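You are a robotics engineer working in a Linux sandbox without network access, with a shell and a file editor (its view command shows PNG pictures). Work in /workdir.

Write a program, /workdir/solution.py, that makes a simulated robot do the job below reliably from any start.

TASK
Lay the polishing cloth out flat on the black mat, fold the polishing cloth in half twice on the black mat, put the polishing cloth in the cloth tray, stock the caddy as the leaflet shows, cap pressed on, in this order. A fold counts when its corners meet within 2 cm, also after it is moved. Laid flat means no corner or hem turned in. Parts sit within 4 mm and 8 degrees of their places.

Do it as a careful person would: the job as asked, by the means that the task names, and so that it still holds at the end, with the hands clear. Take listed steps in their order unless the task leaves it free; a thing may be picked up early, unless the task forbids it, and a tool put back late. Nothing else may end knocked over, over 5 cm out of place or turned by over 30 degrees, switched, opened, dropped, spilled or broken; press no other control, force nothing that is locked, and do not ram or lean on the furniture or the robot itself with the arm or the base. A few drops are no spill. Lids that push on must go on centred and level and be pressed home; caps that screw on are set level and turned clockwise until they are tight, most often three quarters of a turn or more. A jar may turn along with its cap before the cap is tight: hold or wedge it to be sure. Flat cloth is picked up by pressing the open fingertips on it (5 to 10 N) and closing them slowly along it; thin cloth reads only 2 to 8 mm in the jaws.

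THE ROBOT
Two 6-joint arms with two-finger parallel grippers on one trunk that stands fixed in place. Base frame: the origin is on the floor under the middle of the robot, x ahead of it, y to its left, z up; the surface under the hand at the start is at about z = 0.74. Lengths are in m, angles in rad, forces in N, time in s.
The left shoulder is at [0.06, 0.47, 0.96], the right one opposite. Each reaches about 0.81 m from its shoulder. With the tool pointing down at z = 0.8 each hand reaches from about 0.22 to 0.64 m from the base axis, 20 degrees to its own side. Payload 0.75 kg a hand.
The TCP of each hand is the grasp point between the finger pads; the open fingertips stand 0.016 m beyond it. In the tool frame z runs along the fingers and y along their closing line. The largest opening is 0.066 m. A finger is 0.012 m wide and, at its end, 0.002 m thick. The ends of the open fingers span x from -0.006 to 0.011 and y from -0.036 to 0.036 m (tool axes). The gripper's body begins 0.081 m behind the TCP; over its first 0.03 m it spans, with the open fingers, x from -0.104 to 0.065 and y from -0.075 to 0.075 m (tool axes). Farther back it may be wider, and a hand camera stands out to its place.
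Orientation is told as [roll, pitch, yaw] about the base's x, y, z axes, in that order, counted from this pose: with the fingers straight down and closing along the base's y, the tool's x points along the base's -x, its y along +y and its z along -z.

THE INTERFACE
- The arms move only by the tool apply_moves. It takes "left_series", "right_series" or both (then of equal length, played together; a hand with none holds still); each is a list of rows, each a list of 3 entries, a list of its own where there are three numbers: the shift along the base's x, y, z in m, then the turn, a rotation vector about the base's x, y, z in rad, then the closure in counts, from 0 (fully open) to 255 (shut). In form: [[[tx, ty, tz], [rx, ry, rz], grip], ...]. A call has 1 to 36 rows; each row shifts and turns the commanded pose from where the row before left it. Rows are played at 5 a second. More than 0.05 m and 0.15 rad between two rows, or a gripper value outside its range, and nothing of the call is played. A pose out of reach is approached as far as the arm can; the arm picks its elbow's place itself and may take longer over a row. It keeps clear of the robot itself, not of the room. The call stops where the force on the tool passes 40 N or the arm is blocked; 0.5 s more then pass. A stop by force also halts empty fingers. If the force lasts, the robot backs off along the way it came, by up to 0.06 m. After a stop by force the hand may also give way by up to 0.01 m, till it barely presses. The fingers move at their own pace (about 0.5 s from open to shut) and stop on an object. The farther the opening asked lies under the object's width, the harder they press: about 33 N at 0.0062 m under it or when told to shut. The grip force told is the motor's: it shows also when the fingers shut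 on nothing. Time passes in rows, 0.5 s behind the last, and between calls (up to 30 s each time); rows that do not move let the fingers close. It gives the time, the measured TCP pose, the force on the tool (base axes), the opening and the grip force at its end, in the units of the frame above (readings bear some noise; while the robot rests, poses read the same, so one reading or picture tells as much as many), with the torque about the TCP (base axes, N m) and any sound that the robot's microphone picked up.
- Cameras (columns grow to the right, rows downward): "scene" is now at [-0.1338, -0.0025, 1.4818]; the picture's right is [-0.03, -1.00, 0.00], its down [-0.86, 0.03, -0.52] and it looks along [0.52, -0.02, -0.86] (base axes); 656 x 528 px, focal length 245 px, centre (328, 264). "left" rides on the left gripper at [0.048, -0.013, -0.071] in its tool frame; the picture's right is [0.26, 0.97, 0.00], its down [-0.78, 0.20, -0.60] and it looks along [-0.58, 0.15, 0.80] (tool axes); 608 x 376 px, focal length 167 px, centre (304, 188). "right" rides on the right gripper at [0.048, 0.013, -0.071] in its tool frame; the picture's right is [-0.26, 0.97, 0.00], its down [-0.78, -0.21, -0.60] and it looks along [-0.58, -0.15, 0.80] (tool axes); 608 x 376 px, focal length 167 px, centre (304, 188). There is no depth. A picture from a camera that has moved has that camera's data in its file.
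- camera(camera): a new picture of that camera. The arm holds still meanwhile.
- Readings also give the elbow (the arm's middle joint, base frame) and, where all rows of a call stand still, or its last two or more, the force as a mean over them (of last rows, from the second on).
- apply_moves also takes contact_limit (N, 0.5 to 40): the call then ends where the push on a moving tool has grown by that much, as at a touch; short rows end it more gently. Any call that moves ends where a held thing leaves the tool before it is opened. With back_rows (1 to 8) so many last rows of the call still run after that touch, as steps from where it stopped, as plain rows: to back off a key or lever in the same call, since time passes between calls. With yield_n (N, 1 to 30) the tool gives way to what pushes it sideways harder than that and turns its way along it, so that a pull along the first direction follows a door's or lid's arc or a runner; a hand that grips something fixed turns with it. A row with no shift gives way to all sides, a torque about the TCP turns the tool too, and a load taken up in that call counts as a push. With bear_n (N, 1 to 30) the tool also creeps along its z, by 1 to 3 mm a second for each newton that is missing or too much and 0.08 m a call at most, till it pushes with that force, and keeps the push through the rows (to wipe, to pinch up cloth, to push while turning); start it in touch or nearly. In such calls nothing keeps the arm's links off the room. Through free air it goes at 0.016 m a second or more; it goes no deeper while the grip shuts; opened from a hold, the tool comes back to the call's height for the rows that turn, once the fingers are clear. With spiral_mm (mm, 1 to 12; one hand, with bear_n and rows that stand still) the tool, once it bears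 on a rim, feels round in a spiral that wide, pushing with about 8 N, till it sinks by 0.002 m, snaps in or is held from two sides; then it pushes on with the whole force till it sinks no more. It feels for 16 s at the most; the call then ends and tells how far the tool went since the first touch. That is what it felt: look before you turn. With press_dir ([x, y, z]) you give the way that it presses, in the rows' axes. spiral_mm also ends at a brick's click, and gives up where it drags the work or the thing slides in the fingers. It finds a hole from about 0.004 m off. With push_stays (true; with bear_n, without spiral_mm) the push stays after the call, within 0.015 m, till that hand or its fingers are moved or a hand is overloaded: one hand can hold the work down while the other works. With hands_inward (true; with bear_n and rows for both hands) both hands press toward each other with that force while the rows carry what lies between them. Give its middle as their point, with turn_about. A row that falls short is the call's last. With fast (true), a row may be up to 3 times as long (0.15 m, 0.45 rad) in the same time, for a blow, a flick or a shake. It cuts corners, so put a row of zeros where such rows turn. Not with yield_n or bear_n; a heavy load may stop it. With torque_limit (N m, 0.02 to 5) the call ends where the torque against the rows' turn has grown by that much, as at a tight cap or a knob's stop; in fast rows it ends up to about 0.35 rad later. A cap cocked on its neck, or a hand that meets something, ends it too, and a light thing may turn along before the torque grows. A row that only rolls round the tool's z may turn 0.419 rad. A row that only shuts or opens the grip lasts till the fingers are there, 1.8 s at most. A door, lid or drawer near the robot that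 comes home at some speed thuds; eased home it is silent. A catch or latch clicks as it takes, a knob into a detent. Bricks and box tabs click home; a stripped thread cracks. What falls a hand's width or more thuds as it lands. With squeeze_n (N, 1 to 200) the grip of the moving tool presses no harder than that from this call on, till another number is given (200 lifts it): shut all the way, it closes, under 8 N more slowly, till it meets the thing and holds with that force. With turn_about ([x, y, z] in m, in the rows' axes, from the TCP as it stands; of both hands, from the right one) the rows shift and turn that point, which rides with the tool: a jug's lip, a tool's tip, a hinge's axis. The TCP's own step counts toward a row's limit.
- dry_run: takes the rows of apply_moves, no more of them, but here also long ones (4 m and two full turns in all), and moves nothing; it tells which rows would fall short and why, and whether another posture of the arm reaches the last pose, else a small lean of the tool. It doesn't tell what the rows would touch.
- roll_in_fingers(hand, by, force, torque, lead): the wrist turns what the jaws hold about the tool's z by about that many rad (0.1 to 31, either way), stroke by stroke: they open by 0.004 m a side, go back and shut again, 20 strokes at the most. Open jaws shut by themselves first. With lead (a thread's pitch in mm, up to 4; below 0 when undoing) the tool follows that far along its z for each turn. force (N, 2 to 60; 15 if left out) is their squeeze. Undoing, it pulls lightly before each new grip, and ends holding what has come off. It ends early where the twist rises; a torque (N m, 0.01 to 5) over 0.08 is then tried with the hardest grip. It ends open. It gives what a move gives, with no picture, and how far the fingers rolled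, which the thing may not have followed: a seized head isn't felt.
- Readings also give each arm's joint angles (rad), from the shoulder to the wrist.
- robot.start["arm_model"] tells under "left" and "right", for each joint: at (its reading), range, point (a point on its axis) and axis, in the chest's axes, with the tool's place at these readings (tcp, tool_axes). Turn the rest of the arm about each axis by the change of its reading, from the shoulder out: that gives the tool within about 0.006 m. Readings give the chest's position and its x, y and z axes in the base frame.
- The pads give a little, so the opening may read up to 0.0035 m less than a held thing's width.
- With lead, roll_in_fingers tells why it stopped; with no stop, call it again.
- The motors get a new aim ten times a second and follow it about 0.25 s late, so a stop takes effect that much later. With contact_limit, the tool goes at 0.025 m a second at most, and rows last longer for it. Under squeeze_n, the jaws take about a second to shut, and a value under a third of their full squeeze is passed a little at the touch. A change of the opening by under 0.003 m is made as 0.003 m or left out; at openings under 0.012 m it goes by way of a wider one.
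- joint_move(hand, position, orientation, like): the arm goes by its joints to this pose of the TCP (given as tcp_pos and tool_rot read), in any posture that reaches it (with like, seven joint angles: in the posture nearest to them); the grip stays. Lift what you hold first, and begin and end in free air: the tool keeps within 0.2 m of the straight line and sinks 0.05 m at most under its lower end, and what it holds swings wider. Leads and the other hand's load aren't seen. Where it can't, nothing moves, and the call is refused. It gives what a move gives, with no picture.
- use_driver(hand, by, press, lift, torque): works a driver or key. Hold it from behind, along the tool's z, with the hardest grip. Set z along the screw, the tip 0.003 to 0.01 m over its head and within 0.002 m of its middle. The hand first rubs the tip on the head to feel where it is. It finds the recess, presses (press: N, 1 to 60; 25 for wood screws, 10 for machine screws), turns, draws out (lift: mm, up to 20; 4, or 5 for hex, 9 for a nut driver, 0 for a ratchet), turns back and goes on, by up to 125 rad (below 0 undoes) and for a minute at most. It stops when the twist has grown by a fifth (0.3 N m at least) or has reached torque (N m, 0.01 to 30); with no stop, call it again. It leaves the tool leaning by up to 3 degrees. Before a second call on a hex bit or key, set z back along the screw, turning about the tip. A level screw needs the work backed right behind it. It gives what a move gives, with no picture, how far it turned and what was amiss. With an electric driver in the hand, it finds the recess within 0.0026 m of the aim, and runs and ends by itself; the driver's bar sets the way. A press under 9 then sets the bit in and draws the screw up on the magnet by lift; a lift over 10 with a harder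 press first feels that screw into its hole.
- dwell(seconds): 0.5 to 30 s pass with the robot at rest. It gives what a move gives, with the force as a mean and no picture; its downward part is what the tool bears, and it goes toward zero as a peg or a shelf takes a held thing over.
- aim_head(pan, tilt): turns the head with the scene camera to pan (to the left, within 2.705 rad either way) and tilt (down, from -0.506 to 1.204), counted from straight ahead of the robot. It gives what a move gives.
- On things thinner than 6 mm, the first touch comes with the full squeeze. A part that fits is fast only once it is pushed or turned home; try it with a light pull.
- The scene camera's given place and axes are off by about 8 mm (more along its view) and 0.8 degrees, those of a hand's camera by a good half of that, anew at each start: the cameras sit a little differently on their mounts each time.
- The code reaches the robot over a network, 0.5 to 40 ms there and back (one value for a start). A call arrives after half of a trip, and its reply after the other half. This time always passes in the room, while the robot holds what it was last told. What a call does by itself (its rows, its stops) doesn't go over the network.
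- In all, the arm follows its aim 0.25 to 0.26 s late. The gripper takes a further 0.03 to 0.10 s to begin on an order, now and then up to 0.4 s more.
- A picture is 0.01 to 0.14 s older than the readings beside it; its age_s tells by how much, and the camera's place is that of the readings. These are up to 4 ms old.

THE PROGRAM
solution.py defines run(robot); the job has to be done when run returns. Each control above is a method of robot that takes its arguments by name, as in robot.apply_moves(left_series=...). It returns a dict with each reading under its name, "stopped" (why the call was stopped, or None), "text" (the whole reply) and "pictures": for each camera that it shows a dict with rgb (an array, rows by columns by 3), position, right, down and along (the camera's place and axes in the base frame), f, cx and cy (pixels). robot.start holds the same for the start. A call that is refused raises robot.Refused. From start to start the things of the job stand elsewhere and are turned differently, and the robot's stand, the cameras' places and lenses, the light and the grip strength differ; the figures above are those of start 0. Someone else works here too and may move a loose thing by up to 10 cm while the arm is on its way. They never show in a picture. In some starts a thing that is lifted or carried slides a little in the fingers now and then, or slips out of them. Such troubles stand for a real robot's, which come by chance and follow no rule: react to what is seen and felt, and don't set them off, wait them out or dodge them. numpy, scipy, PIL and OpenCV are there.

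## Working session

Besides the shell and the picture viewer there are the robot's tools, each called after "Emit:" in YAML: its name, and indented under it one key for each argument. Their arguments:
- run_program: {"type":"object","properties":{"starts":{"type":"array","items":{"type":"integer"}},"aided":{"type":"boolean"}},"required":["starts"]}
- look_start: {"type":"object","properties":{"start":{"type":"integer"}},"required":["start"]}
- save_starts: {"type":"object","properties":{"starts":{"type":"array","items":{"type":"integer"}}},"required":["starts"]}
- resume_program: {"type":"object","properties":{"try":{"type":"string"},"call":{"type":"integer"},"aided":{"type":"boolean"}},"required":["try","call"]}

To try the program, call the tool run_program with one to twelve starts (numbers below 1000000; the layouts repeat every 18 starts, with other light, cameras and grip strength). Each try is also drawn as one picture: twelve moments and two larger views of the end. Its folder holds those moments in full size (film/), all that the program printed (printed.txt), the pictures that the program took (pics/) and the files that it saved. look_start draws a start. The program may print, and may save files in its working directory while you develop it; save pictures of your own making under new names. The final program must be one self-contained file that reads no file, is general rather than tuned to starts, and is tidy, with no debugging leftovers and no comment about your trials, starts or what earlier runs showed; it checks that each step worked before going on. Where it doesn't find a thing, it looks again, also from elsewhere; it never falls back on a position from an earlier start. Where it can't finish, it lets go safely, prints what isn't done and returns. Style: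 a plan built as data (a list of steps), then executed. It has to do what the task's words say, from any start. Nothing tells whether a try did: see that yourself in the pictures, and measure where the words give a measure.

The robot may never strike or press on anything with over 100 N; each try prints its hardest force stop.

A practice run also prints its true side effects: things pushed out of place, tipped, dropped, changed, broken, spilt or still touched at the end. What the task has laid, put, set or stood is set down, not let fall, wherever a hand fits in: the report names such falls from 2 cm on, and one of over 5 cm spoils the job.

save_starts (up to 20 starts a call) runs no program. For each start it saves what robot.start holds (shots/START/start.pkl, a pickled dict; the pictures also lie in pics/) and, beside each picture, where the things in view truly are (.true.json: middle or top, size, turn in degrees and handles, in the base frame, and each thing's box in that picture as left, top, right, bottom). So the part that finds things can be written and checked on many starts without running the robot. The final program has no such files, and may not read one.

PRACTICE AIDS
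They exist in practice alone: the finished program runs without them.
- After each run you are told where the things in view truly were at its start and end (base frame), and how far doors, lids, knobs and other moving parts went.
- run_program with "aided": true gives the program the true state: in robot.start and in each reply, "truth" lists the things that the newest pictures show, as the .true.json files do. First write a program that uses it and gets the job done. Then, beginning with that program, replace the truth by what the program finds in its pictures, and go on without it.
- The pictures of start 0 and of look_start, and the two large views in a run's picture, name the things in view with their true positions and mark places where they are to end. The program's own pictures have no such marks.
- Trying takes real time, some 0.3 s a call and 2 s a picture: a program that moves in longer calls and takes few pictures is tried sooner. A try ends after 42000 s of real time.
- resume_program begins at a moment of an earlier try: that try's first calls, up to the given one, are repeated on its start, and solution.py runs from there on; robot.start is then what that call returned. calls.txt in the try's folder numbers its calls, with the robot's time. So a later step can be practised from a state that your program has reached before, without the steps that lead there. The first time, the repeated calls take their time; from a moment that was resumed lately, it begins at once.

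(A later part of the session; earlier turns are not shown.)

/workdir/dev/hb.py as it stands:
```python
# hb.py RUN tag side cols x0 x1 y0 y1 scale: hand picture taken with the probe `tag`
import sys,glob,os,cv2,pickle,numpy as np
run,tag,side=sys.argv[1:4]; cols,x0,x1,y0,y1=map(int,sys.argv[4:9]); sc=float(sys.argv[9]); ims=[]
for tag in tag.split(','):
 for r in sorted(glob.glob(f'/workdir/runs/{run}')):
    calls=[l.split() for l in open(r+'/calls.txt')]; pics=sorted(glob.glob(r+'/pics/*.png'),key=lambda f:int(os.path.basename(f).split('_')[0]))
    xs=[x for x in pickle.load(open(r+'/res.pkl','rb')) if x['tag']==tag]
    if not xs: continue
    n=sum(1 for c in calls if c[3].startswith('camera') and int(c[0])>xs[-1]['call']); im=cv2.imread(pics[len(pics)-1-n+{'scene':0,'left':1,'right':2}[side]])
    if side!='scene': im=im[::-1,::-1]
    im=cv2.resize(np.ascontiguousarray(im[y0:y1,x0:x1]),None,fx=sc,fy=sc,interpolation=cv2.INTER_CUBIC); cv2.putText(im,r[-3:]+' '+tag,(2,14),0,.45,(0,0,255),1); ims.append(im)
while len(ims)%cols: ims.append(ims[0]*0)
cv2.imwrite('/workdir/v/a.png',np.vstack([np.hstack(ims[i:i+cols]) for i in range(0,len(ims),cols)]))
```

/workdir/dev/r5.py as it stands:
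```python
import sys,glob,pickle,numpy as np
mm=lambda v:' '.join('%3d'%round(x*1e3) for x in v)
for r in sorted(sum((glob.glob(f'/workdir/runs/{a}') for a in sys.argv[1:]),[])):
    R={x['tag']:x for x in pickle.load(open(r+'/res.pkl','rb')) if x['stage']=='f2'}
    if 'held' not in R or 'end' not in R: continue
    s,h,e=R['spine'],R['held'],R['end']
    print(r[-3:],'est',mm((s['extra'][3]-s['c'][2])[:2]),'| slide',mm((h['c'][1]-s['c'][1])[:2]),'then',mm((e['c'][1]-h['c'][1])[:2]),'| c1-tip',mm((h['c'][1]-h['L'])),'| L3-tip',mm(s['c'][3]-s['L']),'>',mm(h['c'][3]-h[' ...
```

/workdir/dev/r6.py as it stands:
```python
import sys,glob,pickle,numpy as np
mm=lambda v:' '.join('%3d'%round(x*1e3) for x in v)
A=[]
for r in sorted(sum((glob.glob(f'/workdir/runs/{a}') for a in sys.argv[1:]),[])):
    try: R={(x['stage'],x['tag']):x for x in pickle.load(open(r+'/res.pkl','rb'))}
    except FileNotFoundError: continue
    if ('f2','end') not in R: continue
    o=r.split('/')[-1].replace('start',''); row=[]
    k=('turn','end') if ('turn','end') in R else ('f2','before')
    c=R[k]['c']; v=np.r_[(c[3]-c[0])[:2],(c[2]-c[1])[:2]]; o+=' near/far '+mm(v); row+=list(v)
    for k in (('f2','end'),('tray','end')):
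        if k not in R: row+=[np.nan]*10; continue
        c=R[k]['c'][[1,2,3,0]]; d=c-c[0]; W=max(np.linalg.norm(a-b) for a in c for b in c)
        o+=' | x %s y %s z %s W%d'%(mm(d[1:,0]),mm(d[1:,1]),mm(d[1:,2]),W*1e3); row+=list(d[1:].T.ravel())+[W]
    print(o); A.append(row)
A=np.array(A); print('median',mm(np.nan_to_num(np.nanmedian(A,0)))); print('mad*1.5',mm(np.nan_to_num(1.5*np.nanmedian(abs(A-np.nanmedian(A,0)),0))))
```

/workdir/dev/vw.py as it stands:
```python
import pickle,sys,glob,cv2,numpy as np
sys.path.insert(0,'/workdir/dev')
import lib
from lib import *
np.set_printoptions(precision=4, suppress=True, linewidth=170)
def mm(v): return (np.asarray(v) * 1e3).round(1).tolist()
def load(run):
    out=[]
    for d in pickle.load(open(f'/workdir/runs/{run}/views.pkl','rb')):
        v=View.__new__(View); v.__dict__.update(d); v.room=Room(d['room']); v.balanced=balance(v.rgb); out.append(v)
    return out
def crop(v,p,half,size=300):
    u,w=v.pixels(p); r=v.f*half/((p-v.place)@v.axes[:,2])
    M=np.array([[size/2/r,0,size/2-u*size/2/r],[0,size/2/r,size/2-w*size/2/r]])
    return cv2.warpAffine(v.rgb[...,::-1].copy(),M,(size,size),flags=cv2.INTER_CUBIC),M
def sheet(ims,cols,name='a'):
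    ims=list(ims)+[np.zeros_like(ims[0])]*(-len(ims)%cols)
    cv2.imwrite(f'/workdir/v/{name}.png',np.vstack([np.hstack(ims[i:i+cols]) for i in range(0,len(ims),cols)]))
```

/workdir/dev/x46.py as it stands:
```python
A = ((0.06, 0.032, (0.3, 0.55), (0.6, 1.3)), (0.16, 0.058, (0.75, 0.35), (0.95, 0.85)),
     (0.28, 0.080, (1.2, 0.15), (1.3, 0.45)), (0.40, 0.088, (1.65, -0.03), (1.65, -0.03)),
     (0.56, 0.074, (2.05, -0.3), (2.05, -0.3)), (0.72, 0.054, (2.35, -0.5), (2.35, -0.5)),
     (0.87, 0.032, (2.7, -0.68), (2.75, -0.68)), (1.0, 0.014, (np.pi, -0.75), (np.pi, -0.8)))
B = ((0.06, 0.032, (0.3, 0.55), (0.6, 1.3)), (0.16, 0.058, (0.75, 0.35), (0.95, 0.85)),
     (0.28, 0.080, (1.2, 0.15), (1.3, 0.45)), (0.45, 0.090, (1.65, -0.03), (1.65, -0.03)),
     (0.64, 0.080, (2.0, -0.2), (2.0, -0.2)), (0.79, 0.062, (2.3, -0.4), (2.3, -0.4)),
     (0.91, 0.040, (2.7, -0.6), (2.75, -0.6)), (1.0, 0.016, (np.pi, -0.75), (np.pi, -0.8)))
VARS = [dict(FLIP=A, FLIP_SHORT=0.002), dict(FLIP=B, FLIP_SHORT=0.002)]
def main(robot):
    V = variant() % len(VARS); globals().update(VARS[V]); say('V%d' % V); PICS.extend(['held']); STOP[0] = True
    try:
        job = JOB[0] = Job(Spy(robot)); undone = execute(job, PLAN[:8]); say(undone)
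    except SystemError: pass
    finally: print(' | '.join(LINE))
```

```bash
cd /workdir; python3 dev/r5.py '104_*'; python3 dev/r6.py '104_*'; python3 dev/tv.py '104_*' f2,tray 8 0.115; cp v/a.png v/b.png; python3 dev/hb.py '104_*' held left 4 130 480 60 330 1.35
```

```text
361 est   3  -3 | slide   4   3 then  -2   2 | c1-tip  45  29 -13 | L3-tip -41   7   2 >  30  20  -4 >  32  23  -7 | L4 -31  21 -10 >  17  24  15
363 est   1  -4 | slide  -1   2 then  -1   2 | c1-tip  40  31 -17 | L3-tip -41  13  -5 >  29  22  -5 >  32  29 -13 | L4 -50  16 -14 > -33  24  -2
364 est   0  -3 | slide   3   2 then  -4   6 | c1-tip  44  29 -13 | L3-tip -34   7  -4 >  30   7   8 >  26  28  -8 | L4 -36  15  -7 >  30  23   6
366 est  -6   1 | slide   7  -1 then   0   2 | c1-tip  55  18 -14 | L3-tip -39   3   5 >  30  -3  14 >  29  22  -6 | L4 -36  16  -7 >  34  14   9
367 est   0  -1 | slide   1   2 then   0  -1 | c1-tip  47  27 -14 | L3-tip -35   3   6 >  32   0  10 >  36  14  -5 | L4 -36   9  -7 > -75 -34  12
368 est  -3   0 | slide   7   7 then  -2  -1 | c1-tip  52  29 -13 | L3-tip -40   1   8 >  33   9  13 >  29  26  -9 | L4 -40  16  -2 >  32  15   1
369 est  -1  -2 | slide   0   2 then  -2   4 | c1-tip  43  29 -15 | L3-tip -40   7   5 >  36   6  11 >  30  31  -9 | L4 -44  17  -5 >  35  32   4
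370 est   1  -3 | slide  -4   3 then   1  -1 | c1-tip  37  30 -15 | L3-tip -37  11   2 >  33  12  12 >  34  19 -10 | L4 -35  19 -18 >  51   7  -9
371 est  -5  -2 | slide  -2   7 then   2  -1 | c1-tip  45  32 -14 | L3-tip -33   6  -4 >  30   5   6 >  24  24 -10 | L4 -36   8  -6 >  31  10  -2
372 est   0  -3 | slide  -1   2 then  -2   2 | c1-tip  41  28 -13 | L3-tip -38  -1   8 >  31   4   6 >  33  22  -5 | L4 -33  17  -7 >  27  17  14
373 est  -3   1 | slide   0   4 then   0   0 | c1-tip  48  24 -14 | L3-tip -43  -2   9 >  28  23  -3 >  32  27 -10 | L4 -37  19  -8 >  26  34   3
374 est  -1   0 | slide   8   3 then   0   0 | c1-tip  51  27 -11 | L3-tip -41  13  -4 >  32  22  -2 >  36  23  -7 | L4 -51  13 -11 >  41  13  -7
104_361 near/far   4  -1   3   0 | x   1 -11 -26 y   2  -8  -7 z   4   6  28 W38 | x   1 -11 -26 y   2  -8  -7 z   4   6  28 W38
104_363 near/far   6  -2   5  -1 | x   3  -7 -72 y   1  -4  -9 z   2   4  15 W76 | x   6  -2 -71 y  -9 -14   0 z   2   4  12 W78
104_364 near/far   6   3   6   1 | x   5 -14 -10 y   2  -7 -12 z   2   5  19 W26 | x   4 -17  -8 y  -2  -3 -10 z   3   4   6 W21
104_366 near/far   5   2   4   4 | x   2 -26 -21 y   4   2  -6 z   2   8  23 W32 | x   3 -22 -21 y   1   1  15 z   3   4   2 W27
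104_367 near/far   3   3   1   0 | x   0 -11 -122 y   1 -12 -60 z   3   9  26 W138 | x   1  -9 -18 y  -2 -19   1 z   3   6   3 W22
104_368 near/far   3  -2   3   3 | x   2 -21 -18 y   3  -2 -13 z   2   4  14 W28 | x   2 -19 -21 y  -3  -2   3 z   2   3   1 W23
104_369 near/far   7  -2   6  -1 | x   4 -11  -6 y   0  -2  -1 z   3   6  19 W19 | x   4  -9  -4 y  -1  -7   1 z   3   4   6 W14
104_370 near/far   7   3   6   0 | x   3  -4  13 y   0 -10 -22 z   3   5   6 W26 | x   3  -2   6 y  -1 -19 -12 z   3   4  11 W19
104_371 near/far   4   2   5   2 | x   3 -23 -16 y   2  -7 -21 z   2   4  12 W31 | x   4 -25 -20 y  -1 -10  -9 z   2   3   5 W30
104_372 near/far   4   0   3   1 | x   3  -6 -12 y   1  -8 -13 z   3   8  27 W32 | x   2  -9 -10 y   0 -12  -3 z   3   5   3 W16
104_373 near/far   1  -5   2   4 | x   0 -16 -22 y   5   4  11 z   2   4  17 W29 | x   1 -11  -8 y   1  -6  -1 z   3   4   7 W13
104_374 near/far   5   2   5  -1 | x   3 -15 -10 y   1  -4 -14 z   2   4   4 W19 | x   3 -15 -14 y   0  -7   0 z   2   4   6 W19
median   4   1   4   1   3 -12 -17   2  -6 -13   2   5  18  31   3 -11 -16  -1  -8  -1   3   4   6  22
mad*1.5   2   3   2   2   2   7  10   1   4   9   0   2   8   6   2   8  11   2   7   4   0   0   5   9
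```

View /workdir/v/b.png

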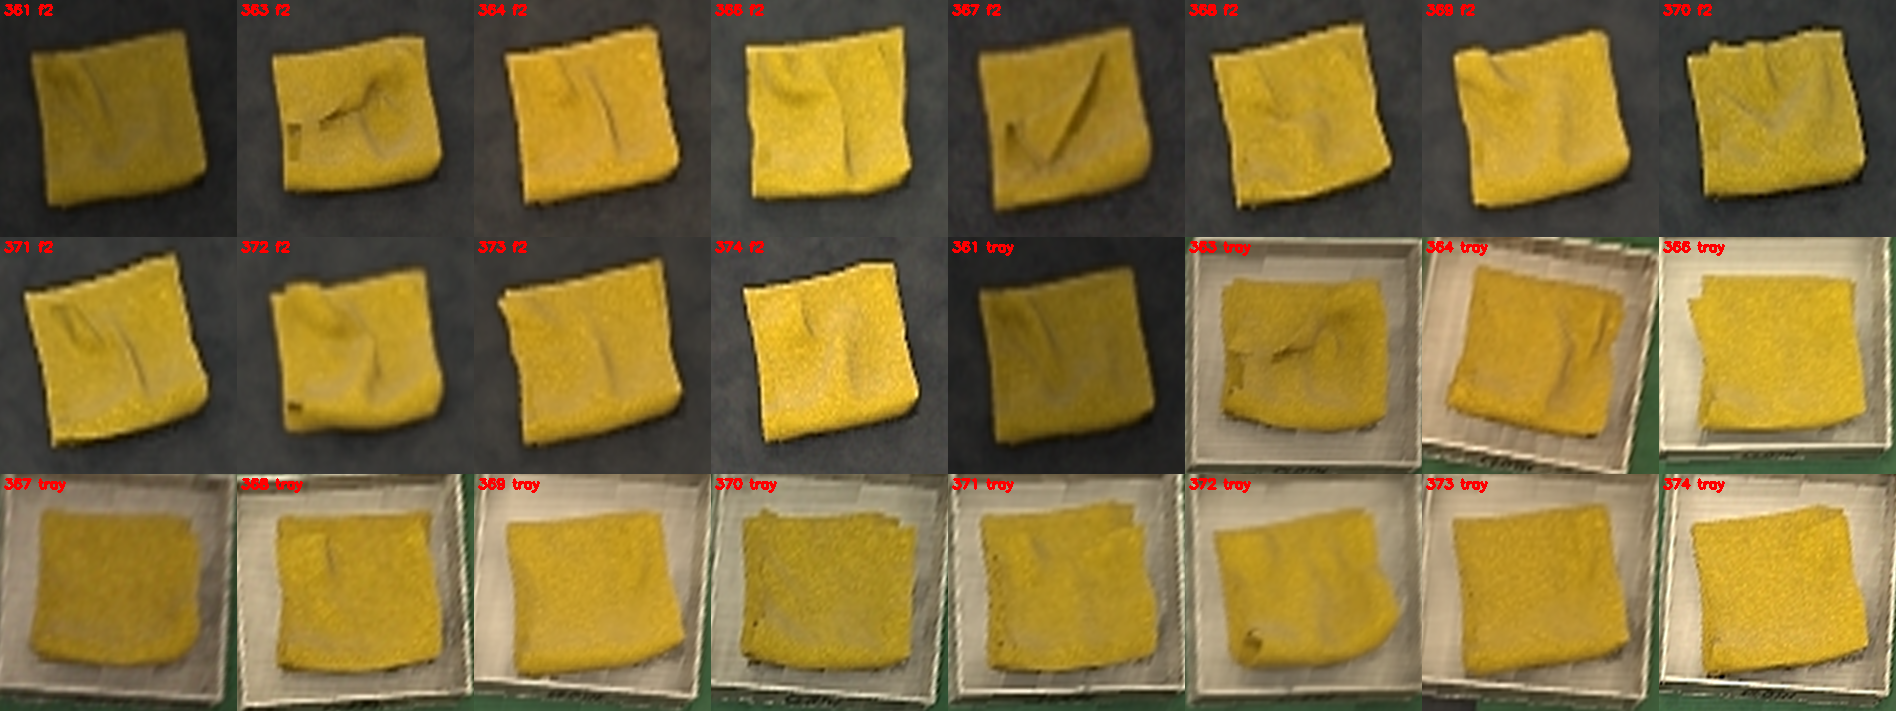

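View /workdir/v/a.png

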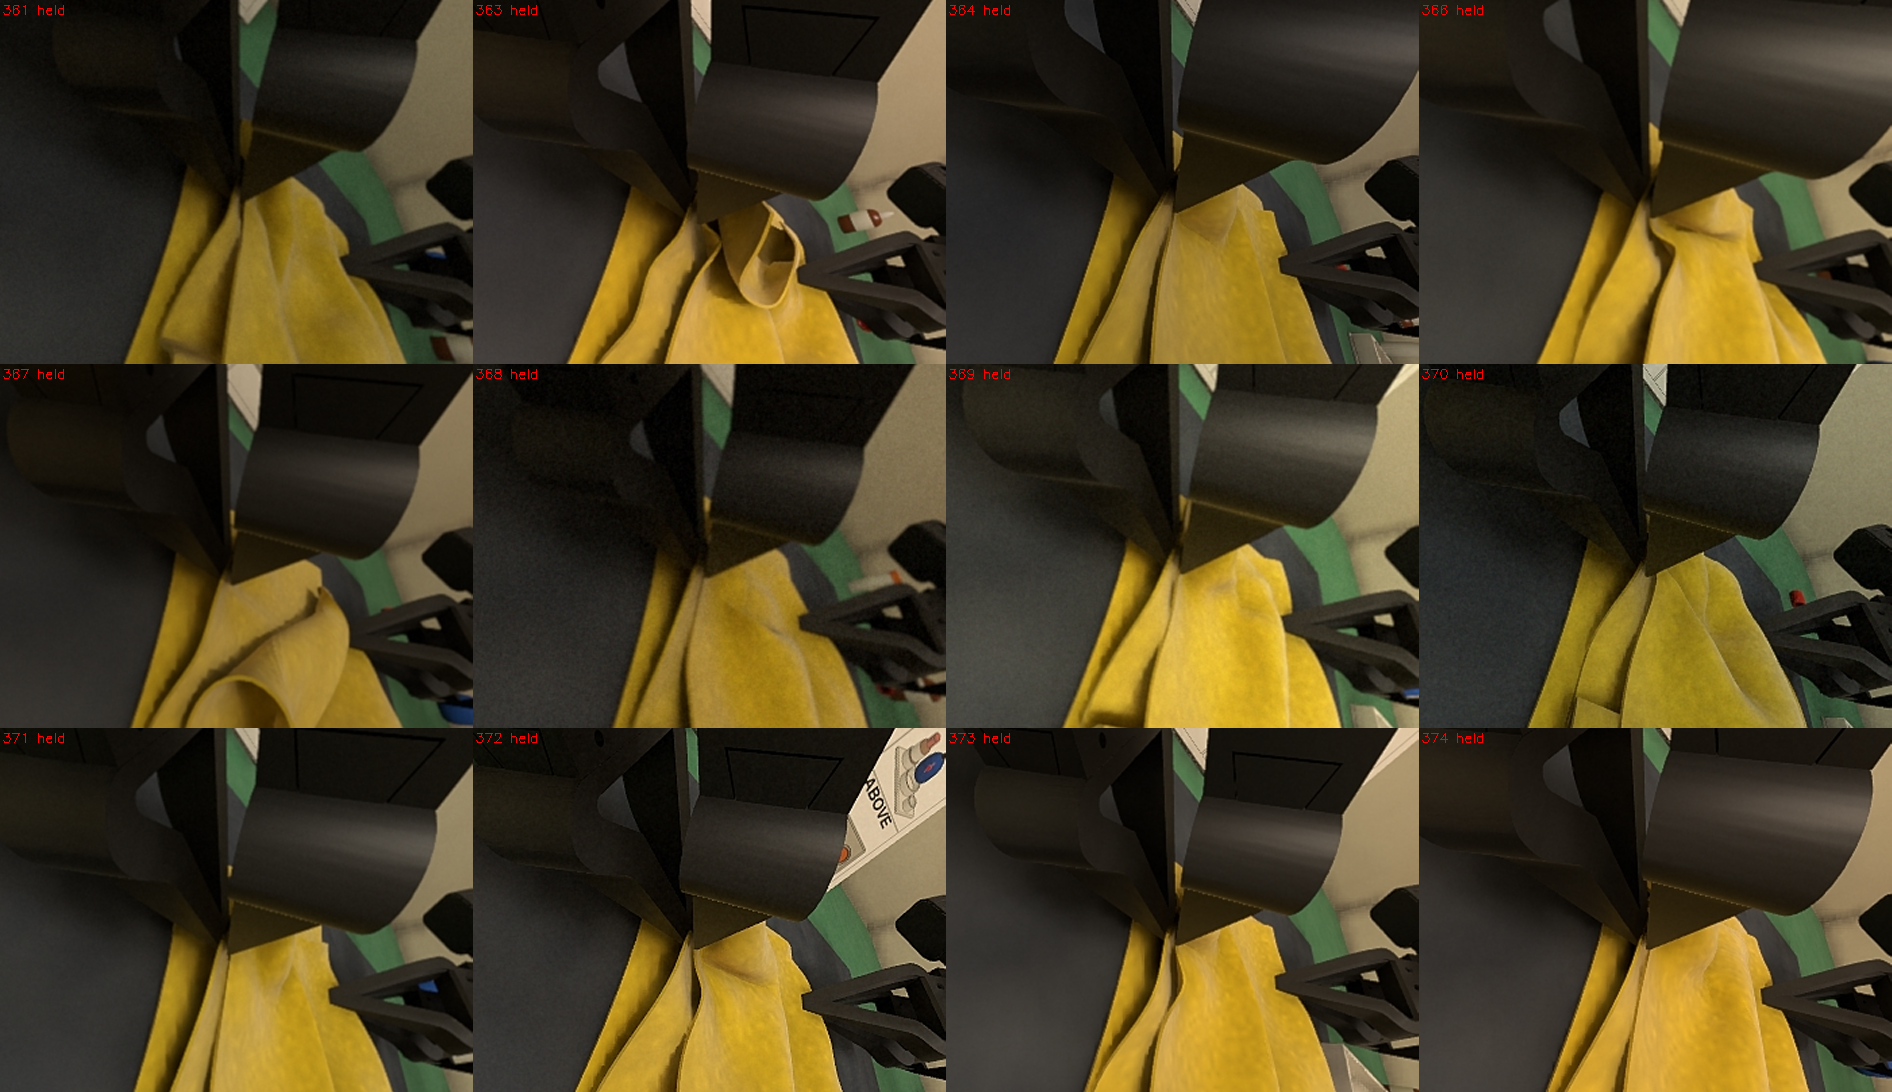

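```bash
cd /workdir; cat > dev/hd.py <<'E'
# hd.py RUN[,RUN] tag offset cols x0 x1 y0 y1 scale: picture `offset` after the probe's own, all probes of that tag
import sys,glob,os,cv2,pickle,numpy as np
run,tag,off=sys.argv[1:4]; cols,x0,x1,y0,y1=map(int,sys.argv[4:9]); sc=float(sys.argv[9]); ims=[]
for r in sorted(sum((glob.glob(f'/workdir/runs/{a}') for a in run.split(',')),[])):
    calls=[l.split() for l in open(r+'/calls.txt')]; pics=sorted(glob.glob(r+'/pics/*.png'),key=lambda f:int(os.path.basename(f).split('_')[0]))
    for x in pickle.load(open(r+'/res.pkl','rb')):
        if x['tag']!=tag: continue
        n=sum(1 for c in calls if c[3].startswith('camera') and int(c[0])>x['call']); f=pics[len(pics)-1-n+int(off)]; im=cv2.imread(f)
        if 'scene' not in f: im=im[::-1,::-1]
        im=cv2.resize(np.ascontiguousarray(im[y0:y1,x0:x1]),None,fx=sc,fy=sc,interpolation=cv2.INTER_CUBIC); im=(255*(im/255)**.7).astype(np.uint8)
        cv2.putText(im,r[-3:]+' '+tag,(2,14),0,.45,(0,0,255),1); ims.append(im)
while len(ims)%cols: ims.append(ims[0]*0)
cv2.imwrite('/workdir/v/a.png',np.vstack([np.hstack(ims[i:i+cols]) for i in range(0,len(ims),cols)]))
E
python3 dev/hd.py '104_*,103_start346,099_start331' lifted -1 6 250 380 140 290 2.4
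```

```text
(no output)
```

View /workdir/v/a.png

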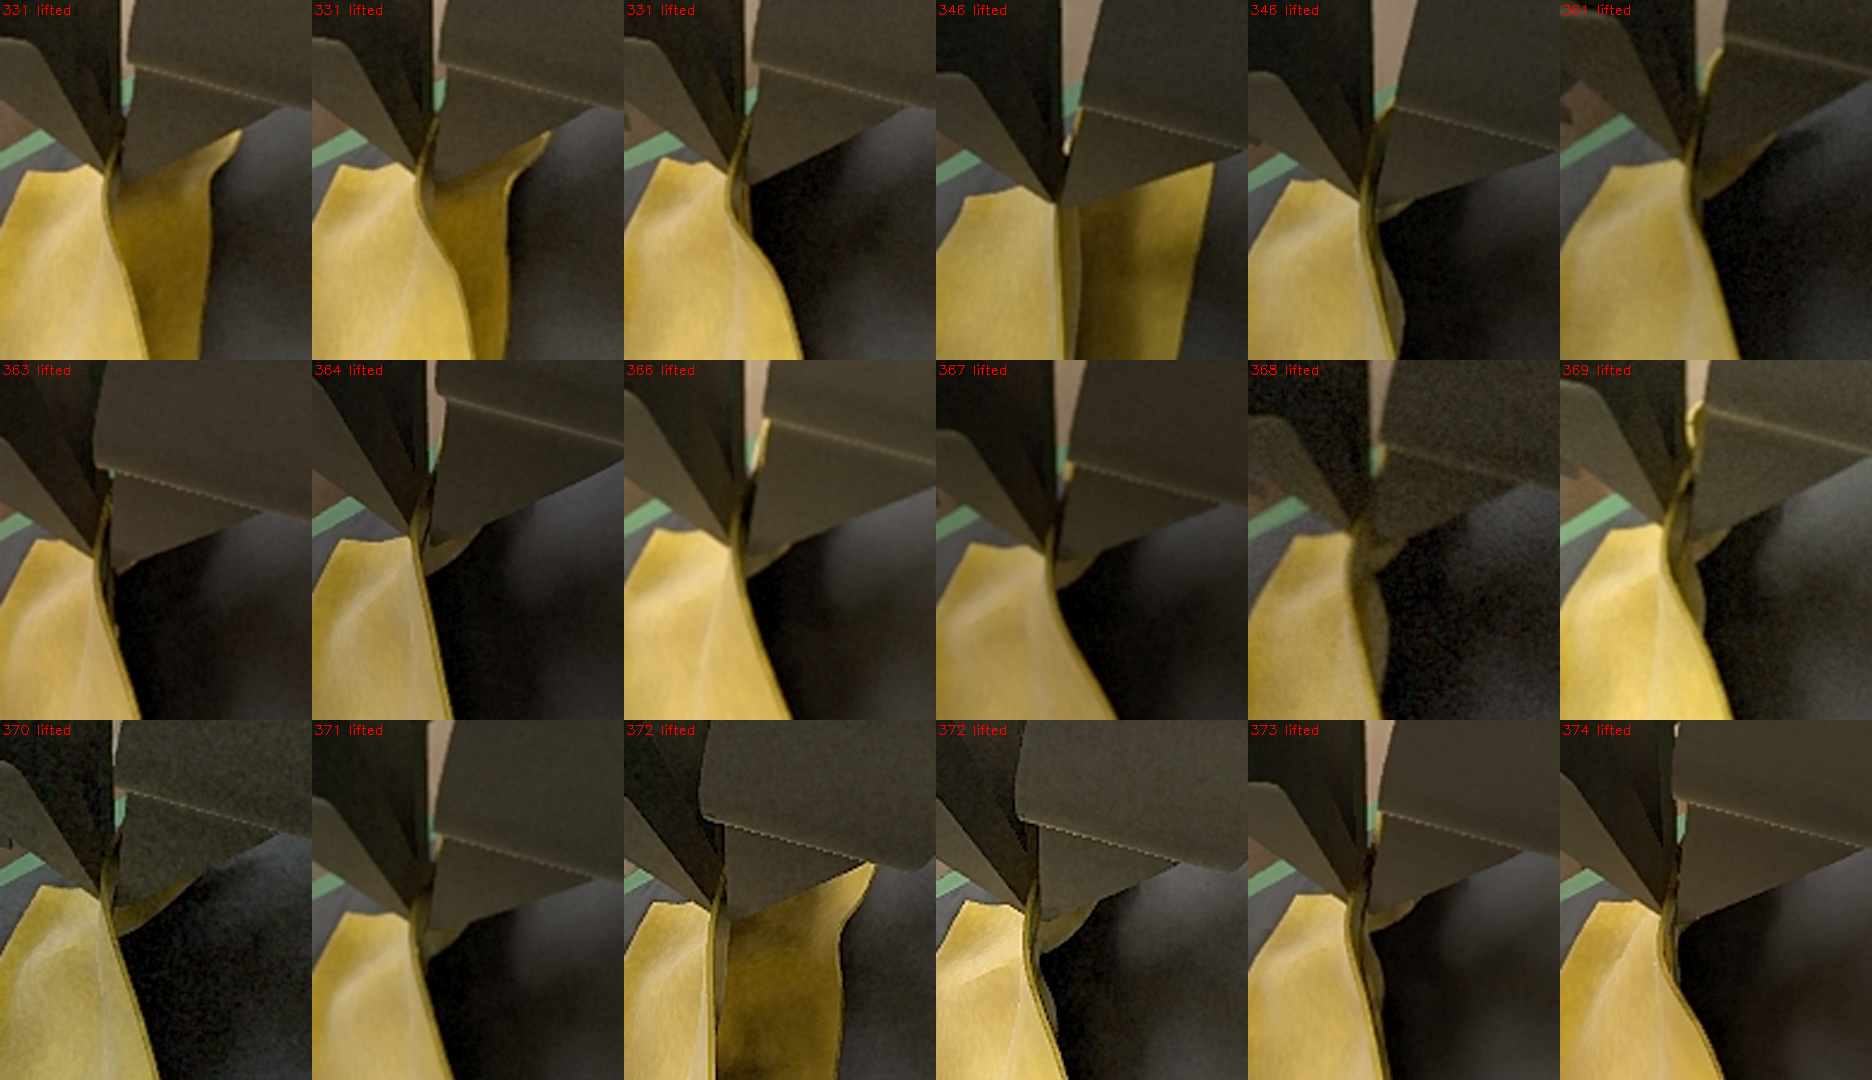

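```bash
cd /workdir; ls runs/104_start361/pics | tail -4; python3 - <<'E'
import cv2,glob,numpy as np,json
f=sorted(glob.glob('runs/104_start361/pics/*scene.png'))[-1]; im=cv2.imread(f); cv2.imwrite('v/a.png',cv2.resize(im,None,fx=1.5,fy=1.5))
E
cat dev/src/20_calib.py | sed -n 1,75p; ls shots | wc -l
```

```text
208_scene.json
208_scene.png
210_scene.json
210_scene.png
# ---------------------------------------------------------------- cameras

TABLE_GREEN = np.array([66.0, 100.0, 64.0], np.float32)


class View:
    """A picture with the true place of its camera."""

    def __init__(self, rig, arm, picture):
        self.rig, self.arm = rig, arm
        self.rgb = np.asarray(picture["rgb"])
        self.balanced = balance(self.rgb)
        self.f, self.centre = picture["f"], np.array([picture["cx"], picture["cy"]]) - 0.5
        self.given = np.asarray(picture["position"], float), picture_axes(picture)
        if arm:
            axes = self.given[1] @ arm.mount[1].T
            self.joints = arm.refine(arm.joints, self.given[0] - axes @ arm.mount[0], axes)
            self.width = arm.width
        self.place, self.axes = self.pose()

    def pose(self, error=None):
        if self.arm:
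            return self.arm.camera_pose(self.joints, error)
        e = self.rig.scene_error if error is None else error
        return self.given[0] + e[:3], turn(e[3:]) @ self.given[1]

    def pixels(self, points):
        c = (np.asarray(points) - self.place) @ self.axes
        return self.centre + self.f * c[..., :2] / np.maximum(c[..., 2:], 1e-3)

    def rays(self, pixels):
        c = (np.asarray(pixels, float) - self.centre) / self.f
        return np.concatenate([c, np.ones_like(c[..., :1])], -1) @ self.axes.T

    def on_level(self, pixels, z):
        d = self.rays(pixels)
        return self.place + d * (z - self.place[2]) / np.minimum(d[..., 2:], -1e-3)

    def colours(self, points):
        pixels = self.pixels(points)
        return np.stack([sample(self.balanced[..., k], pixels) for k in range(3)], -1)

    def shows(self, pixels, margin=2):
        size = np.array(self.rgb.shape[1::-1])
        return ((pixels >= margin) & (pixels < size - 1 - margin)).all(-1)


def sample(image, pixels):
    return ndimage.map_coordinates(image, [pixels[..., 1], pixels[..., 0]], order=1, mode="nearest")


def edge_points(channel, strength, blur=1.0):
    """Places of steepest rise, finer than a pixel, with the way of the rise."""
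    smooth = cv2.GaussianBlur(channel.astype(np.float32), (0, 0), blur)
    slope = np.dstack([cv2.Sobel(smooth, cv2.CV_32F, 1, 0), cv2.Sobel(smooth, cv2.CV_32F, 0, 1)]) / 8
    size = np.linalg.norm(slope, axis=2)
    v, u = np.nonzero(size[4:-4, 4:-4] > strength)
    v, u = v + 4, u + 4
    points, normals, peak = np.c_[u, v].astype(float), slope[v, u] / size[v, u, None], size[v, u]
    before, after = sample(size, points - normals), sample(size, points + normals)
    points += normals * (0.5 * (before - after) / np.minimum(before - 2 * peak + after, -1e-6))[:, None]
    keep = (peak > before) & (peak >= after)
    return points[keep], normals[keep]


def colours_at(rgb, pixels):
    smooth = cv2.GaussianBlur(rgb.astype(np.float32), (0, 0), 0.8)
    return np.stack([sample(smooth[..., k], pixels) for k in range(3)], -1)


def is_green(c):
    return (c[..., 1] > 1.22 * c[..., 0]) & (c[..., 1] > 1.15 * c[..., 2])


def balance(rgb):
18
```

View /workdir/v/a.png

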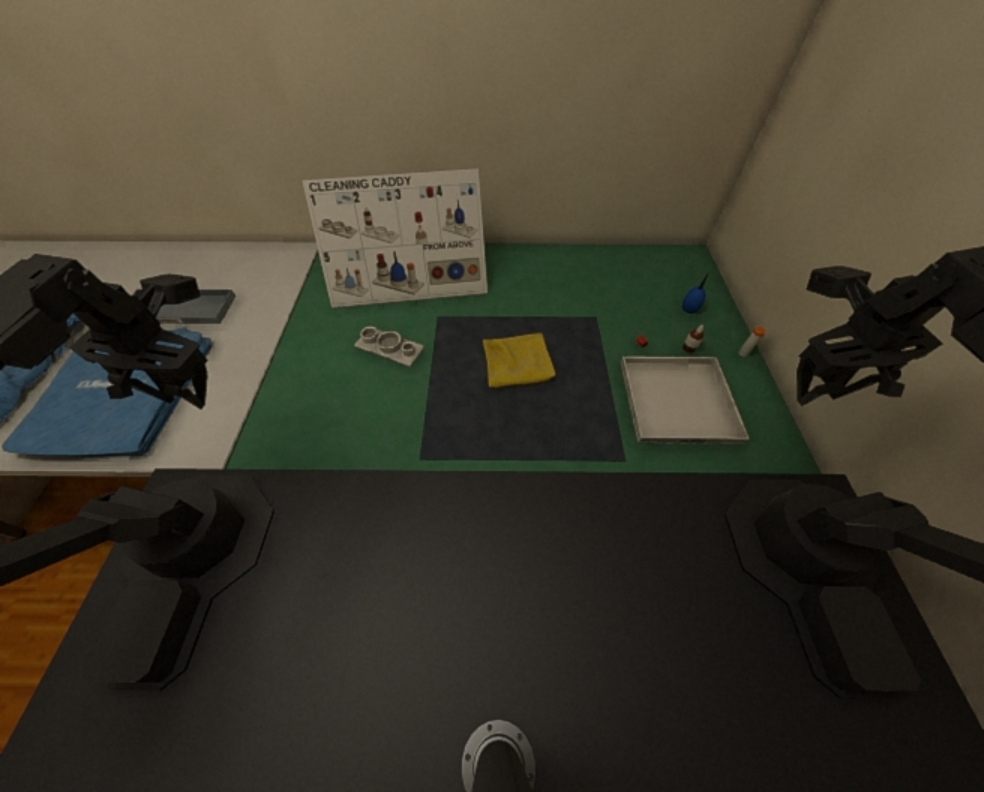

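```bash
cd /workdir; sed -n 75,90p dev/src/20_calib.py; grep -n "is_white\|\.balanced\|is_yellow\|\.rgb" dev/src/*.py | grep -v "^dev/src/20"; cat dev/p6.py | head -40; ls runs | wc -l
```

```text
def balance(rgb):
    """The picture freed of its colour cast and some grain, by the green of the table."""
    smooth = cv2.GaussianBlur(rgb.astype(np.float32), (0, 0), 0.45)
    green = smooth[is_green(smooth) & (smooth[..., 1] > 45)]
    return smooth * (TABLE_GREEN / np.median(green, 0) if len(green) > 2000 else 1.0)


def table_outline(view, hidden=None):
    """Where the green top ends: pixels, the way into the green, and whether it meets the mat."""
    rgb = view.rgb.astype(np.float32)
    points, normals = edge_points(rgb[..., 1] - rgb[..., 0], 3.0)
    inner, outer = colours_at(rgb, points + 3 * normals), colours_at(rgb, points - 3 * normals)
    keep = is_green(inner) & (outer[:, 1] < 1.15 * outer[:, 0])
    if hidden is not None:
        keep &= sample(hidden.astype(np.float32), points) < 0.5
    dark = (outer.max(1) < 0.95 * inner[:, 1]) & (outer[:, 2] > 0.72 * outer[:, 0])
dev/src/30_see.py:17:        self.rgb = cv2.remap(view.rgb, pixels, None, cv2.INTER_CUBIC).astype(np.float32)
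dev/src/30_see.py:18:        self.rgb[~self.seen] = 0
dev/src/30_see.py:41:def is_yellow(c):
dev/src/30_see.py:46:def is_white(c):
dev/src/30_see.py:70:        parts = blobs(is_yellow(plan.rgb), 4000)
dev/src/30_see.py:73:        tint = np.minimum(plan.rgb[..., 0], plan.rgb[..., 1]) - plan.rgb[..., 2]
dev/src/30_see.py:124:        bright = plan.rgb.max(-1)
dev/src/30_see.py:126:        things |= ndimage.binary_opening(~inside & ~self.mask & is_white(plan.rgb), iterations=3)
dev/src/30_see.py:140:    white = ndimage.binary_fill_holes(ndimage.binary_closing(is_white(plan.rgb), iterations=2))
dev/src/45_fold.py:79:    return np.abs(steps[is_yellow(colours_at(view.rgb, pixels)) & view.shows(pixels)]).max(initial=0.0)
dev/src/45_fold.py:176:    left_behind = is_yellow(colours_at(view.rgb, view.pixels(beneath))).mean()
dev/src/50_things.py:144:    tint = view.balanced @ ([0.0, -1.1, 1.0] if colour is is_blue else [1.0, -1.25, 0.0])
dev/src/50_things.py:164:    for blob in blobs(colour(view.balanced), 5)[:25]:
dev/src/50_things.py:210:    light = np.log(view.balanced[..., 0] + 8.0)
dev/src/65_caddy.py:34:    inside, outside = (is_yellow(colours_at(view.rgb, view.pixels(caddy.middle + edge + step)))
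import sys,time; sys.path.insert(0,'/workdir/dev')
from vw import *
from scipy.optimize import minimize
S=(162,164,168,170,171,174,179)
D=[[v for v in load(f'086_start{s}') if v.arm=='left'][:3] for s in S]
for vs in D:
    for v in vs: v.light=np.log(v.balanced[...,0]+8)
def model(g):
    pts,ways=[],[]
    for way in quarters(0.0):
        side=np.cross(UP,way)
        for s in np.linspace(-.45,.45,24): pts.append(np.r_[(way/2+s*side)[:2]*g[8:10],g[0]]); ways.append(-way)
    for k in range(3): pts+=list([g[2+k],0,g[1]]+g[5+k]*ROUND); ways+=list(ROUND)
    return np.array(pts),np.array(ways)
def score(vs,pose,m):
    p,w=m; R=rot_z(pose[2]/100); o=np.array([pose[0]/1e3,pose[1]/1e3,.74]); t=0
    for v in vs:
        a,b=(sample(v.light,v.pixels(o+(p+s*.001*w)@R.T)) for s in (1,-1)); t+=np.tanh((a-b)/.8).mean()
    return -t
g=np.array([6,32,-52.5,5,60,16.5,24.5,12.5,160,70.]); P=[np.r_[vs[0].truth['cleaning caddy']['mine'][:2]*1e3,np.radians(vs[0].truth['cleaning caddy']['yaw'])*100] for vs in D]
for it in range(3):
    m=model(g/1e3); P=[minimize(lambda p:score(vs,p,m),p,method='Nelder-Mead',options=dict(initial_simplex=p+np.r_[np.zeros((1,3)),np.eye(3)],xatol=.05,fatol=1e-3)).x for vs,p in zip(D,P)]
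    for k in range(10):
        c=[g+np.eye(10)[k]*d for d in np.arange(-2,2.1,.25)]; g=min(c,key=lambda g:(lambda m:sum(score(vs,p,m) for vs,p in zip(D,P)))(model(g/1e3)))
    print(g)
for s in (180,186,188):
    for v in load(f'087_start{s}'):
        if v.tag=='capend':
            t=v.truth['dropper cap']; cap=Part.resting(CAP,t['mine'],MAT_TOP,np.radians(t['yaw']-90))
            side=np.median(v.colours(cap.at(.012)+.009*cap.spokes())[:,0])
            for h,way in ((0,-1),(.024,1)):
                f=way*cap.axis@unit(v.place-cap.at(h))
                if f>.2: print(s,way,'facing %.2f side %d'%(f,side),[int(np.median(v.colours(cap.at(h)+r*cap.spokes())[:,0])) for r in (.002,.004,.006,.008,.009)])
326
```

```bash
cd /workdir; cat dev/src/50_things.py
```

```text
# ---------------------------------------------------------------- the caddy and its parts

def is_blue(c):
    return (c[..., 2] > 1.22 * c[..., 1]) & (c[..., 2] > 1.8 * c[..., 0]) & (c[..., 2] > 28)


def is_red(c):
    return (c[..., 1] < 0.42 * c[..., 0]) & (c[..., 0] > 24)


def is_amber(c):
    return (c[..., 1] > 0.34 * c[..., 0]) & (c[..., 1] < 0.72 * c[..., 0]) & (c[..., 2] < 0.62 * c[..., 1])


def is_brown(c):
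    return is_amber(c) & (c[..., 0] > 24) & (c[..., 0] < 128)


def is_orange(c):
    return is_amber(c) & (c[..., 0] > 80)


def is_pale(c):
    r, g, b = c[..., 0], c[..., 1], c[..., 2]
    return (b > 0.52 * r) & (b < 0.97 * r) & (g > 0.76 * r) & (g < 1.16 * r) & (r > 85)


def is_dark(c):
    return c.max(-1) < 70


@dataclass(frozen=True)
class Kind:
    """A round thing: rows of height, radius and the colour up to the next row; the rows of
    the mark that it is found by; and where and how hard it is gripped."""
    name: str
    profile: tuple
    mark: slice = None
    grip_height: float = 0.0
    squeeze: float = 0.0

    @property
    def height(self):
        return self.profile[-1][0]

    @property
    def radius(self):
        return max(row[1] for row in self.profile)

    def slices(self, step):
        """Heights and radii at even steps."""
        heights = np.linspace(0.0, self.height, int(self.height / step) + 2)
        return heights, np.interp(heights, *list(zip(*self.profile))[:2])


BOTTLE = Kind("dropper bottle", ((0.0, 0.015, is_brown), (0.016, 0.015, is_pale), (0.047, 0.015, is_brown),
                                 (0.053, 0.0145, is_brown), (0.059, 0.008, is_brown), (0.062, 0.007, is_pale),
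                                 (0.080, 0.002, is_pale)), slice(2, 6), 0.042, 12.0)
BLOWER = Kind("dust blower", ((0.0, 0.012, is_blue), (0.008, 0.0195, is_blue), (0.020, 0.0225, is_blue),
                              (0.034, 0.023, is_blue), (0.053, 0.0205, is_blue), (0.065, 0.0135, is_blue),
                              (0.070, 0.007, is_blue), (0.071, 0.0045, is_dark), (0.115, 0.002, is_dark)),
              slice(0, 7), 0.033, 12.0)
TUBE = Kind("swab tube", ((0.0, 0.0105, is_pale), (0.069, 0.0105, is_pale), (0.070, 0.0115, is_orange),
                          (0.081, 0.0115, is_orange)), slice(2, 4), 0.066, 12.0)
CAP = Kind("dropper cap", ((0.0, 0.01, is_red), (0.024, 0.0095, is_red)), slice(0, 2), 0.012, 200.0)
KINDS = BOTTLE, CAP, BLOWER, TUBE
CAP_SEAT = 0.062
CADDY_SIDES = np.array([0.161, 0.071])
CADDY_PLATE = 0.010
WELL_FLOOR = 0.012
WELL_RIM = 0.032
WELL_WALL = 0.0035
# Place along the caddy and inner radius.
WELLS = {BOTTLE: (-0.0528, 0.0165), BLOWER: (0.0045, 0.0247), TUBE: (0.0587, 0.0117)}
ROUND = np.array([heading(a) for a in np.linspace(0, 2 * np.pi, 24, endpoint=False)])


@dataclass
class Part:
    """A round thing's place: the middle of its foot, and the way to its top."""
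    kind: Kind
    foot: np.ndarray
    axis: np.ndarray

    @classmethod
    def resting(cls, kind, middle, floor, yaw=None):
        """Standing, or lying toward `yaw`, with its mark's middle above `middle`."""
        if yaw is None:
            return cls(kind, at_height(middle, floor), UP)
        height = np.mean([row[0] for row in kind.profile[kind.mark]])
        return cls(kind, at_height(middle, floor + kind.radius) - height * heading(yaw), heading(yaw))

    @property
    def upright(self):
        return self.axis[2] > 0.9

    def at(self, height):
        return self.foot + np.multiply.outer(height, self.axis)

    def spokes(self):
        first = unit(np.cross(self.axis, [1.0, 0.0, 0.0] if self.upright else UP))
        return ROUND @ np.array([first, np.cross(self.axis, first), self.axis])

    def mark_points(self):
        return np.concatenate([self.at(h) + r * self.spokes() for h, r, _ in self.kind.profile[self.kind.mark]])

    def balls(self):
        heights, radii = self.kind.slices(0.01)
        return self.at(np.clip(heights, radii / 2, self.kind.height - radii / 2)), radii

    def gaps(self, points):
        """How far the points lie from the part."""
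        heights, radii = self.kind.slices(0.004)
        along = (points - self.foot) @ self.axis
        out = np.linalg.norm(points - self.at(along), axis=1)
        return np.hypot(along[:, None] - heights, np.maximum(out[:, None] - radii, 0.0)).min(1)

    def likeness(self, view):
        """The share of its visible skin that has the right colour in the picture."""
        rows = self.kind.profile + ((self.kind.height, 0.0, None),)
        spokes, hits, weights = self.spokes(), [], []
        for (h0, r0, colour), (h1, r1, _) in zip(rows, rows[1:]):
            normals = (h1 - h0) * spokes + (r0 - r1) * self.axis
            for share in (0.2, 0.5, 0.8):
                h, r = h0 + share * (h1 - h0), r0 + share * (r1 - r0)
                points = self.at(h) + r * spokes
                facing = normals @ unit(view.place - self.at(h))
                shown = facing > 0.3 * np.linalg.norm(normals[0])
                hits.append(colour(view.colours(points[shown])))
                weights.append(r * facing[shown])
        return float(np.concatenate(hits) @ np.concatenate(weights) / np.concatenate(weights).sum())


def hollowness(view, cap):
    """Above zero where the cap's foot shows a dark hole, below zero where its top does."""
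    way = np.sign(cap.axis @ (view.place - cap.at(CAP.height / 2)))
    end = cap.at(CAP.height * (way > 0))
    middle, ring = (np.median(view.colours(end + radius * cap.spokes())[:, 0]) for radius in (0.002, 0.008))
    return -way * np.log((ring + 3) / (middle + 3))


def mark_reach(view, blob, colour):
    """How far a coloured blob reaches in the picture toward all sides, finer than a pixel."""
    tint = view.balanced @ ([0.0, -1.1, 1.0] if colour is is_blue else [1.0, -1.25, 0.0])
    near = cv2.dilate(blob.astype(np.uint8), np.ones((5, 5))) > 0
    pixels = (np.argwhere(near)[:, None, ::-1] + np.mgrid[-1:2, -1:2].reshape(2, -1).T / 3).reshape(-1, 2)
    core = np.argwhere(ndimage.binary_erosion(blob))[:, ::-1]
    return (np.r_[pixels[sample(tint, pixels) > 0.3 * np.median(tint[blob])], core] @ ROUND[:, :2].T).max(0)


def fit_mark(view, reach, placed, guess):
    """Varies the numbers that `placed` turns into a part till its mark covers the blob."""
    def miss(numbers):
        model = (view.pixels(placed(numbers[1:]).mark_points()) @ ROUND[:, :2].T).max(0)
        return np.r_[model + numbers[0] - reach, numbers[0] + 0.5]
    fit = least_squares(miss, np.r_[0.0, guess], loss="cauchy", f_scale=0.7, x_scale="jac", max_nfev=30)
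    return placed(fit.x[1:]), float(np.median(np.abs(fit.fun)))


def find_part(view, kind, floor_at, allowed, may_lie=True):
    """The likeliest part of a kind in a picture, standing or lying at an allowed place, or None."""
    mark = kind.profile[kind.mark]
    colour, height, best = mark[0][2], np.mean([row[0] for row in mark]), (0.55, None)
    for blob in blobs(colour(view.balanced), 5)[:25]:
        pixel, guesses = np.argwhere(blob).mean(0)[::-1], []
        for yaw in [None, *np.arange(0.0, 6.2 * may_lie, np.pi / 6)]:
            floor = floor_at(view.on_level(pixel, TABLE + height))
            middle = view.on_level(pixel, floor + (height if yaw is None else kind.radius))
            if allowed(middle):
                part = Part.resting(kind, middle, floor, yaw)
                area = cv2.contourArea(cv2.convexHull(view.pixels(part.mark_points()).astype(np.float32)))
                if 0.2 < blob.sum() / area < 1.7:
                    guesses.append((part.likeness(view) + 0.1 * part.upright, floor, middle, yaw))
        for _, floor, middle, yaw in sorted(guesses, key=first_item, reverse=True)[:7 if kind is CAP else 2]:
            part, miss = fit_mark(view, mark_reach(view, blob, colour),
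                                  lambda n: Part.resting(kind, n, floor, *n[2:]),
                                  middle[:2] if yaw is None else np.r_[middle[:2], yaw])
            miss *= np.linalg.norm(part.foot - view.place) / view.f
            best = max(best, (part.likeness(view) + 0.15 * (part.upright != (kind is CAP and may_lie)) - miss / 0.008, part), key=first_item)
    return best[1]


@dataclass
class Caddy:
    """The middle of the caddy's underside, and the way from the bottle's well to the tube's."""
    middle: np.ndarray
    yaw: float

    def seat(self, kind):
        """A part in its place."""
        if kind is CAP:
            return Part(CAP, self.seat(BOTTLE).at(CAP_SEAT), UP)
        return Part(kind, self.middle + WELLS[kind][0] * heading(self.yaw) + WELL_FLOOR * UP, UP)

    def wells(self):
        return [Part(Kind("well", ((0.0, inner + WELL_WALL), (WELL_RIM, inner + WELL_WALL))),
                     self.middle + along * heading(self.yaw), UP) for along, inner in WELLS.values()]


def caddy_edges():
    """The plate's outline and the wells' inner rims: points, ways to the bright side, and whose they are."""
    edges = [(np.r_[(way / 2 + s * np.cross(UP, way))[:2] * CADDY_SIDES, CADDY_PLATE], -way, "plate")
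             for way in quarters(0.0) for s in np.linspace(-0.45, 0.45, 12)]
    edges += [([along, 0.0, WELL_RIM] + inner * way, way, kind.name) for kind, (along, inner) in WELLS.items() for way in ROUND]
    return [np.array(column) for column in zip(*edges)]


def fit_caddy(view, rough, stocked, wanted):
    """The caddy near a rough place, and how well its edges show. The rim of the wanted part's well counts most."""
    light = np.log(view.balanced[..., 0] + 8.0)
    points, ways, owners = caddy_edges()

    def in_sight(pose):
        caddy = Caddy(at_height(pose, rough.middle[2]), pose[2])
        ends = caddy.middle + points @ rot_z(caddy.yaw).T
        rays = np.linspace(ends, (ends + view.place) / 2, 16).reshape(-1, 3)
        gaps = np.min([caddy.seat(kind).gaps(rays) for kind in stocked] + [np.ones(len(rays))], 0)
        return (gaps.reshape(16, -1).min(0) > 0.002) & view.shows(view.pixels(ends))

    def best_near(pose, steps, counts, reach, weights):
        poses = pose + np.array(list(itertools.product(*(step * np.arange(-n, n + 1) for step, n in zip(steps, counts)))))
        turns = np.array([rot_z(yaw).T for yaw in poses[:, 2]])
        origins = np.c_[poses[:, :2], np.full(len(poses), rough.middle[2])][:, None]
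        bright, dim = (sample(light, view.pixels(origins + (points + side * reach * ways) @ turns)) for side in (1, -1))
        scores = np.tanh((bright - dim) / 0.4) @ weights / max(weights.sum(), 1)
        return scores.max(), poses[scores.argmax()]

    fits = []
    for yaw in (rough.yaw, rough.yaw + np.pi):
        pose = np.r_[rough.middle[:2], yaw]
        for step, count, reach in ((0.004, 6, 0.004), (0.0015, 3, 0.002), (0.0005, 3, 0.0015)):
            score, pose = best_near(pose, (step, step, 15 * step), (count,) * 3, reach, in_sight(pose))
        caddy = Caddy(at_height(pose, rough.middle[2]), pose[2])
        fits.append((score + 0.5 * (BOTTLE in stocked) * caddy.seat(BOTTLE).likeness(view), score, pose))
    _, score, pose = max(fits, key=first_item)
    _, pose = best_near(pose, (0.00025, 0.00025, 0.0), (6, 6, 0), 0.0012,
                        in_sight(pose) * np.where(owners == wanted.name, 1.0, 0.2))
    return Caddy(at_height(pose, rough.middle[2]), pose[2]), float(score)


def rough_caddy(view, room):
    """The caddy in the head's picture, whichever way round."""
    plan = table_plan(view, room, TABLE + 0.014, 0.002)
    colours = view.colours(plan.places)
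    white = ndimage.binary_fill_holes(ndimage.binary_closing(is_pale(colours) | is_blue(colours), iterations=3))
    best = (1.0, None)
    for part in blobs(ndimage.binary_opening(white & (plan.places[..., 1] < room.left), iterations=5), 1500):
        middle, yaw, sides = box_around(plan.outline(part))
        miss = np.abs(np.sort(sides)[::-1] - CADDY_SIDES - 0.008).max() / 0.045
        yaw += np.pi / 2 * (sides[1] > sides[0])
        on_mat = room.mat_margin(middle + np.outer([-0.07, 0.07], heading(yaw))).max() > 0
        best = min(best, (miss, Caddy(at_height(middle, TABLE + 0.001 * on_mat), yaw)), key=first_item)
    return best[1]


def find_leaflet(view, room):
    """The nearest corner and the far left corner of the room that the leaflet takes up."""
    plan = Plan(view, TABLE, (room.mat[0] + 0.15, room.right + 0.02), (room.far - 0.03, room.left), 0.003)
    for part in blobs(ndimage.binary_opening(is_pale(view.colours(plan.places)), iterations=3), 600):
        places = plan.places[part]
        if places[:, 0].max() > room.far - 0.07 and np.ptp(places[:, 1]) > 0.2:
            return places.min(0), np.array([room.far, places[:, 1].max(), TABLE + 0.28])
    return np.array([room.far, room.right, TABLE]), np.array([room.far, room.left, TABLE + 0.28])
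```

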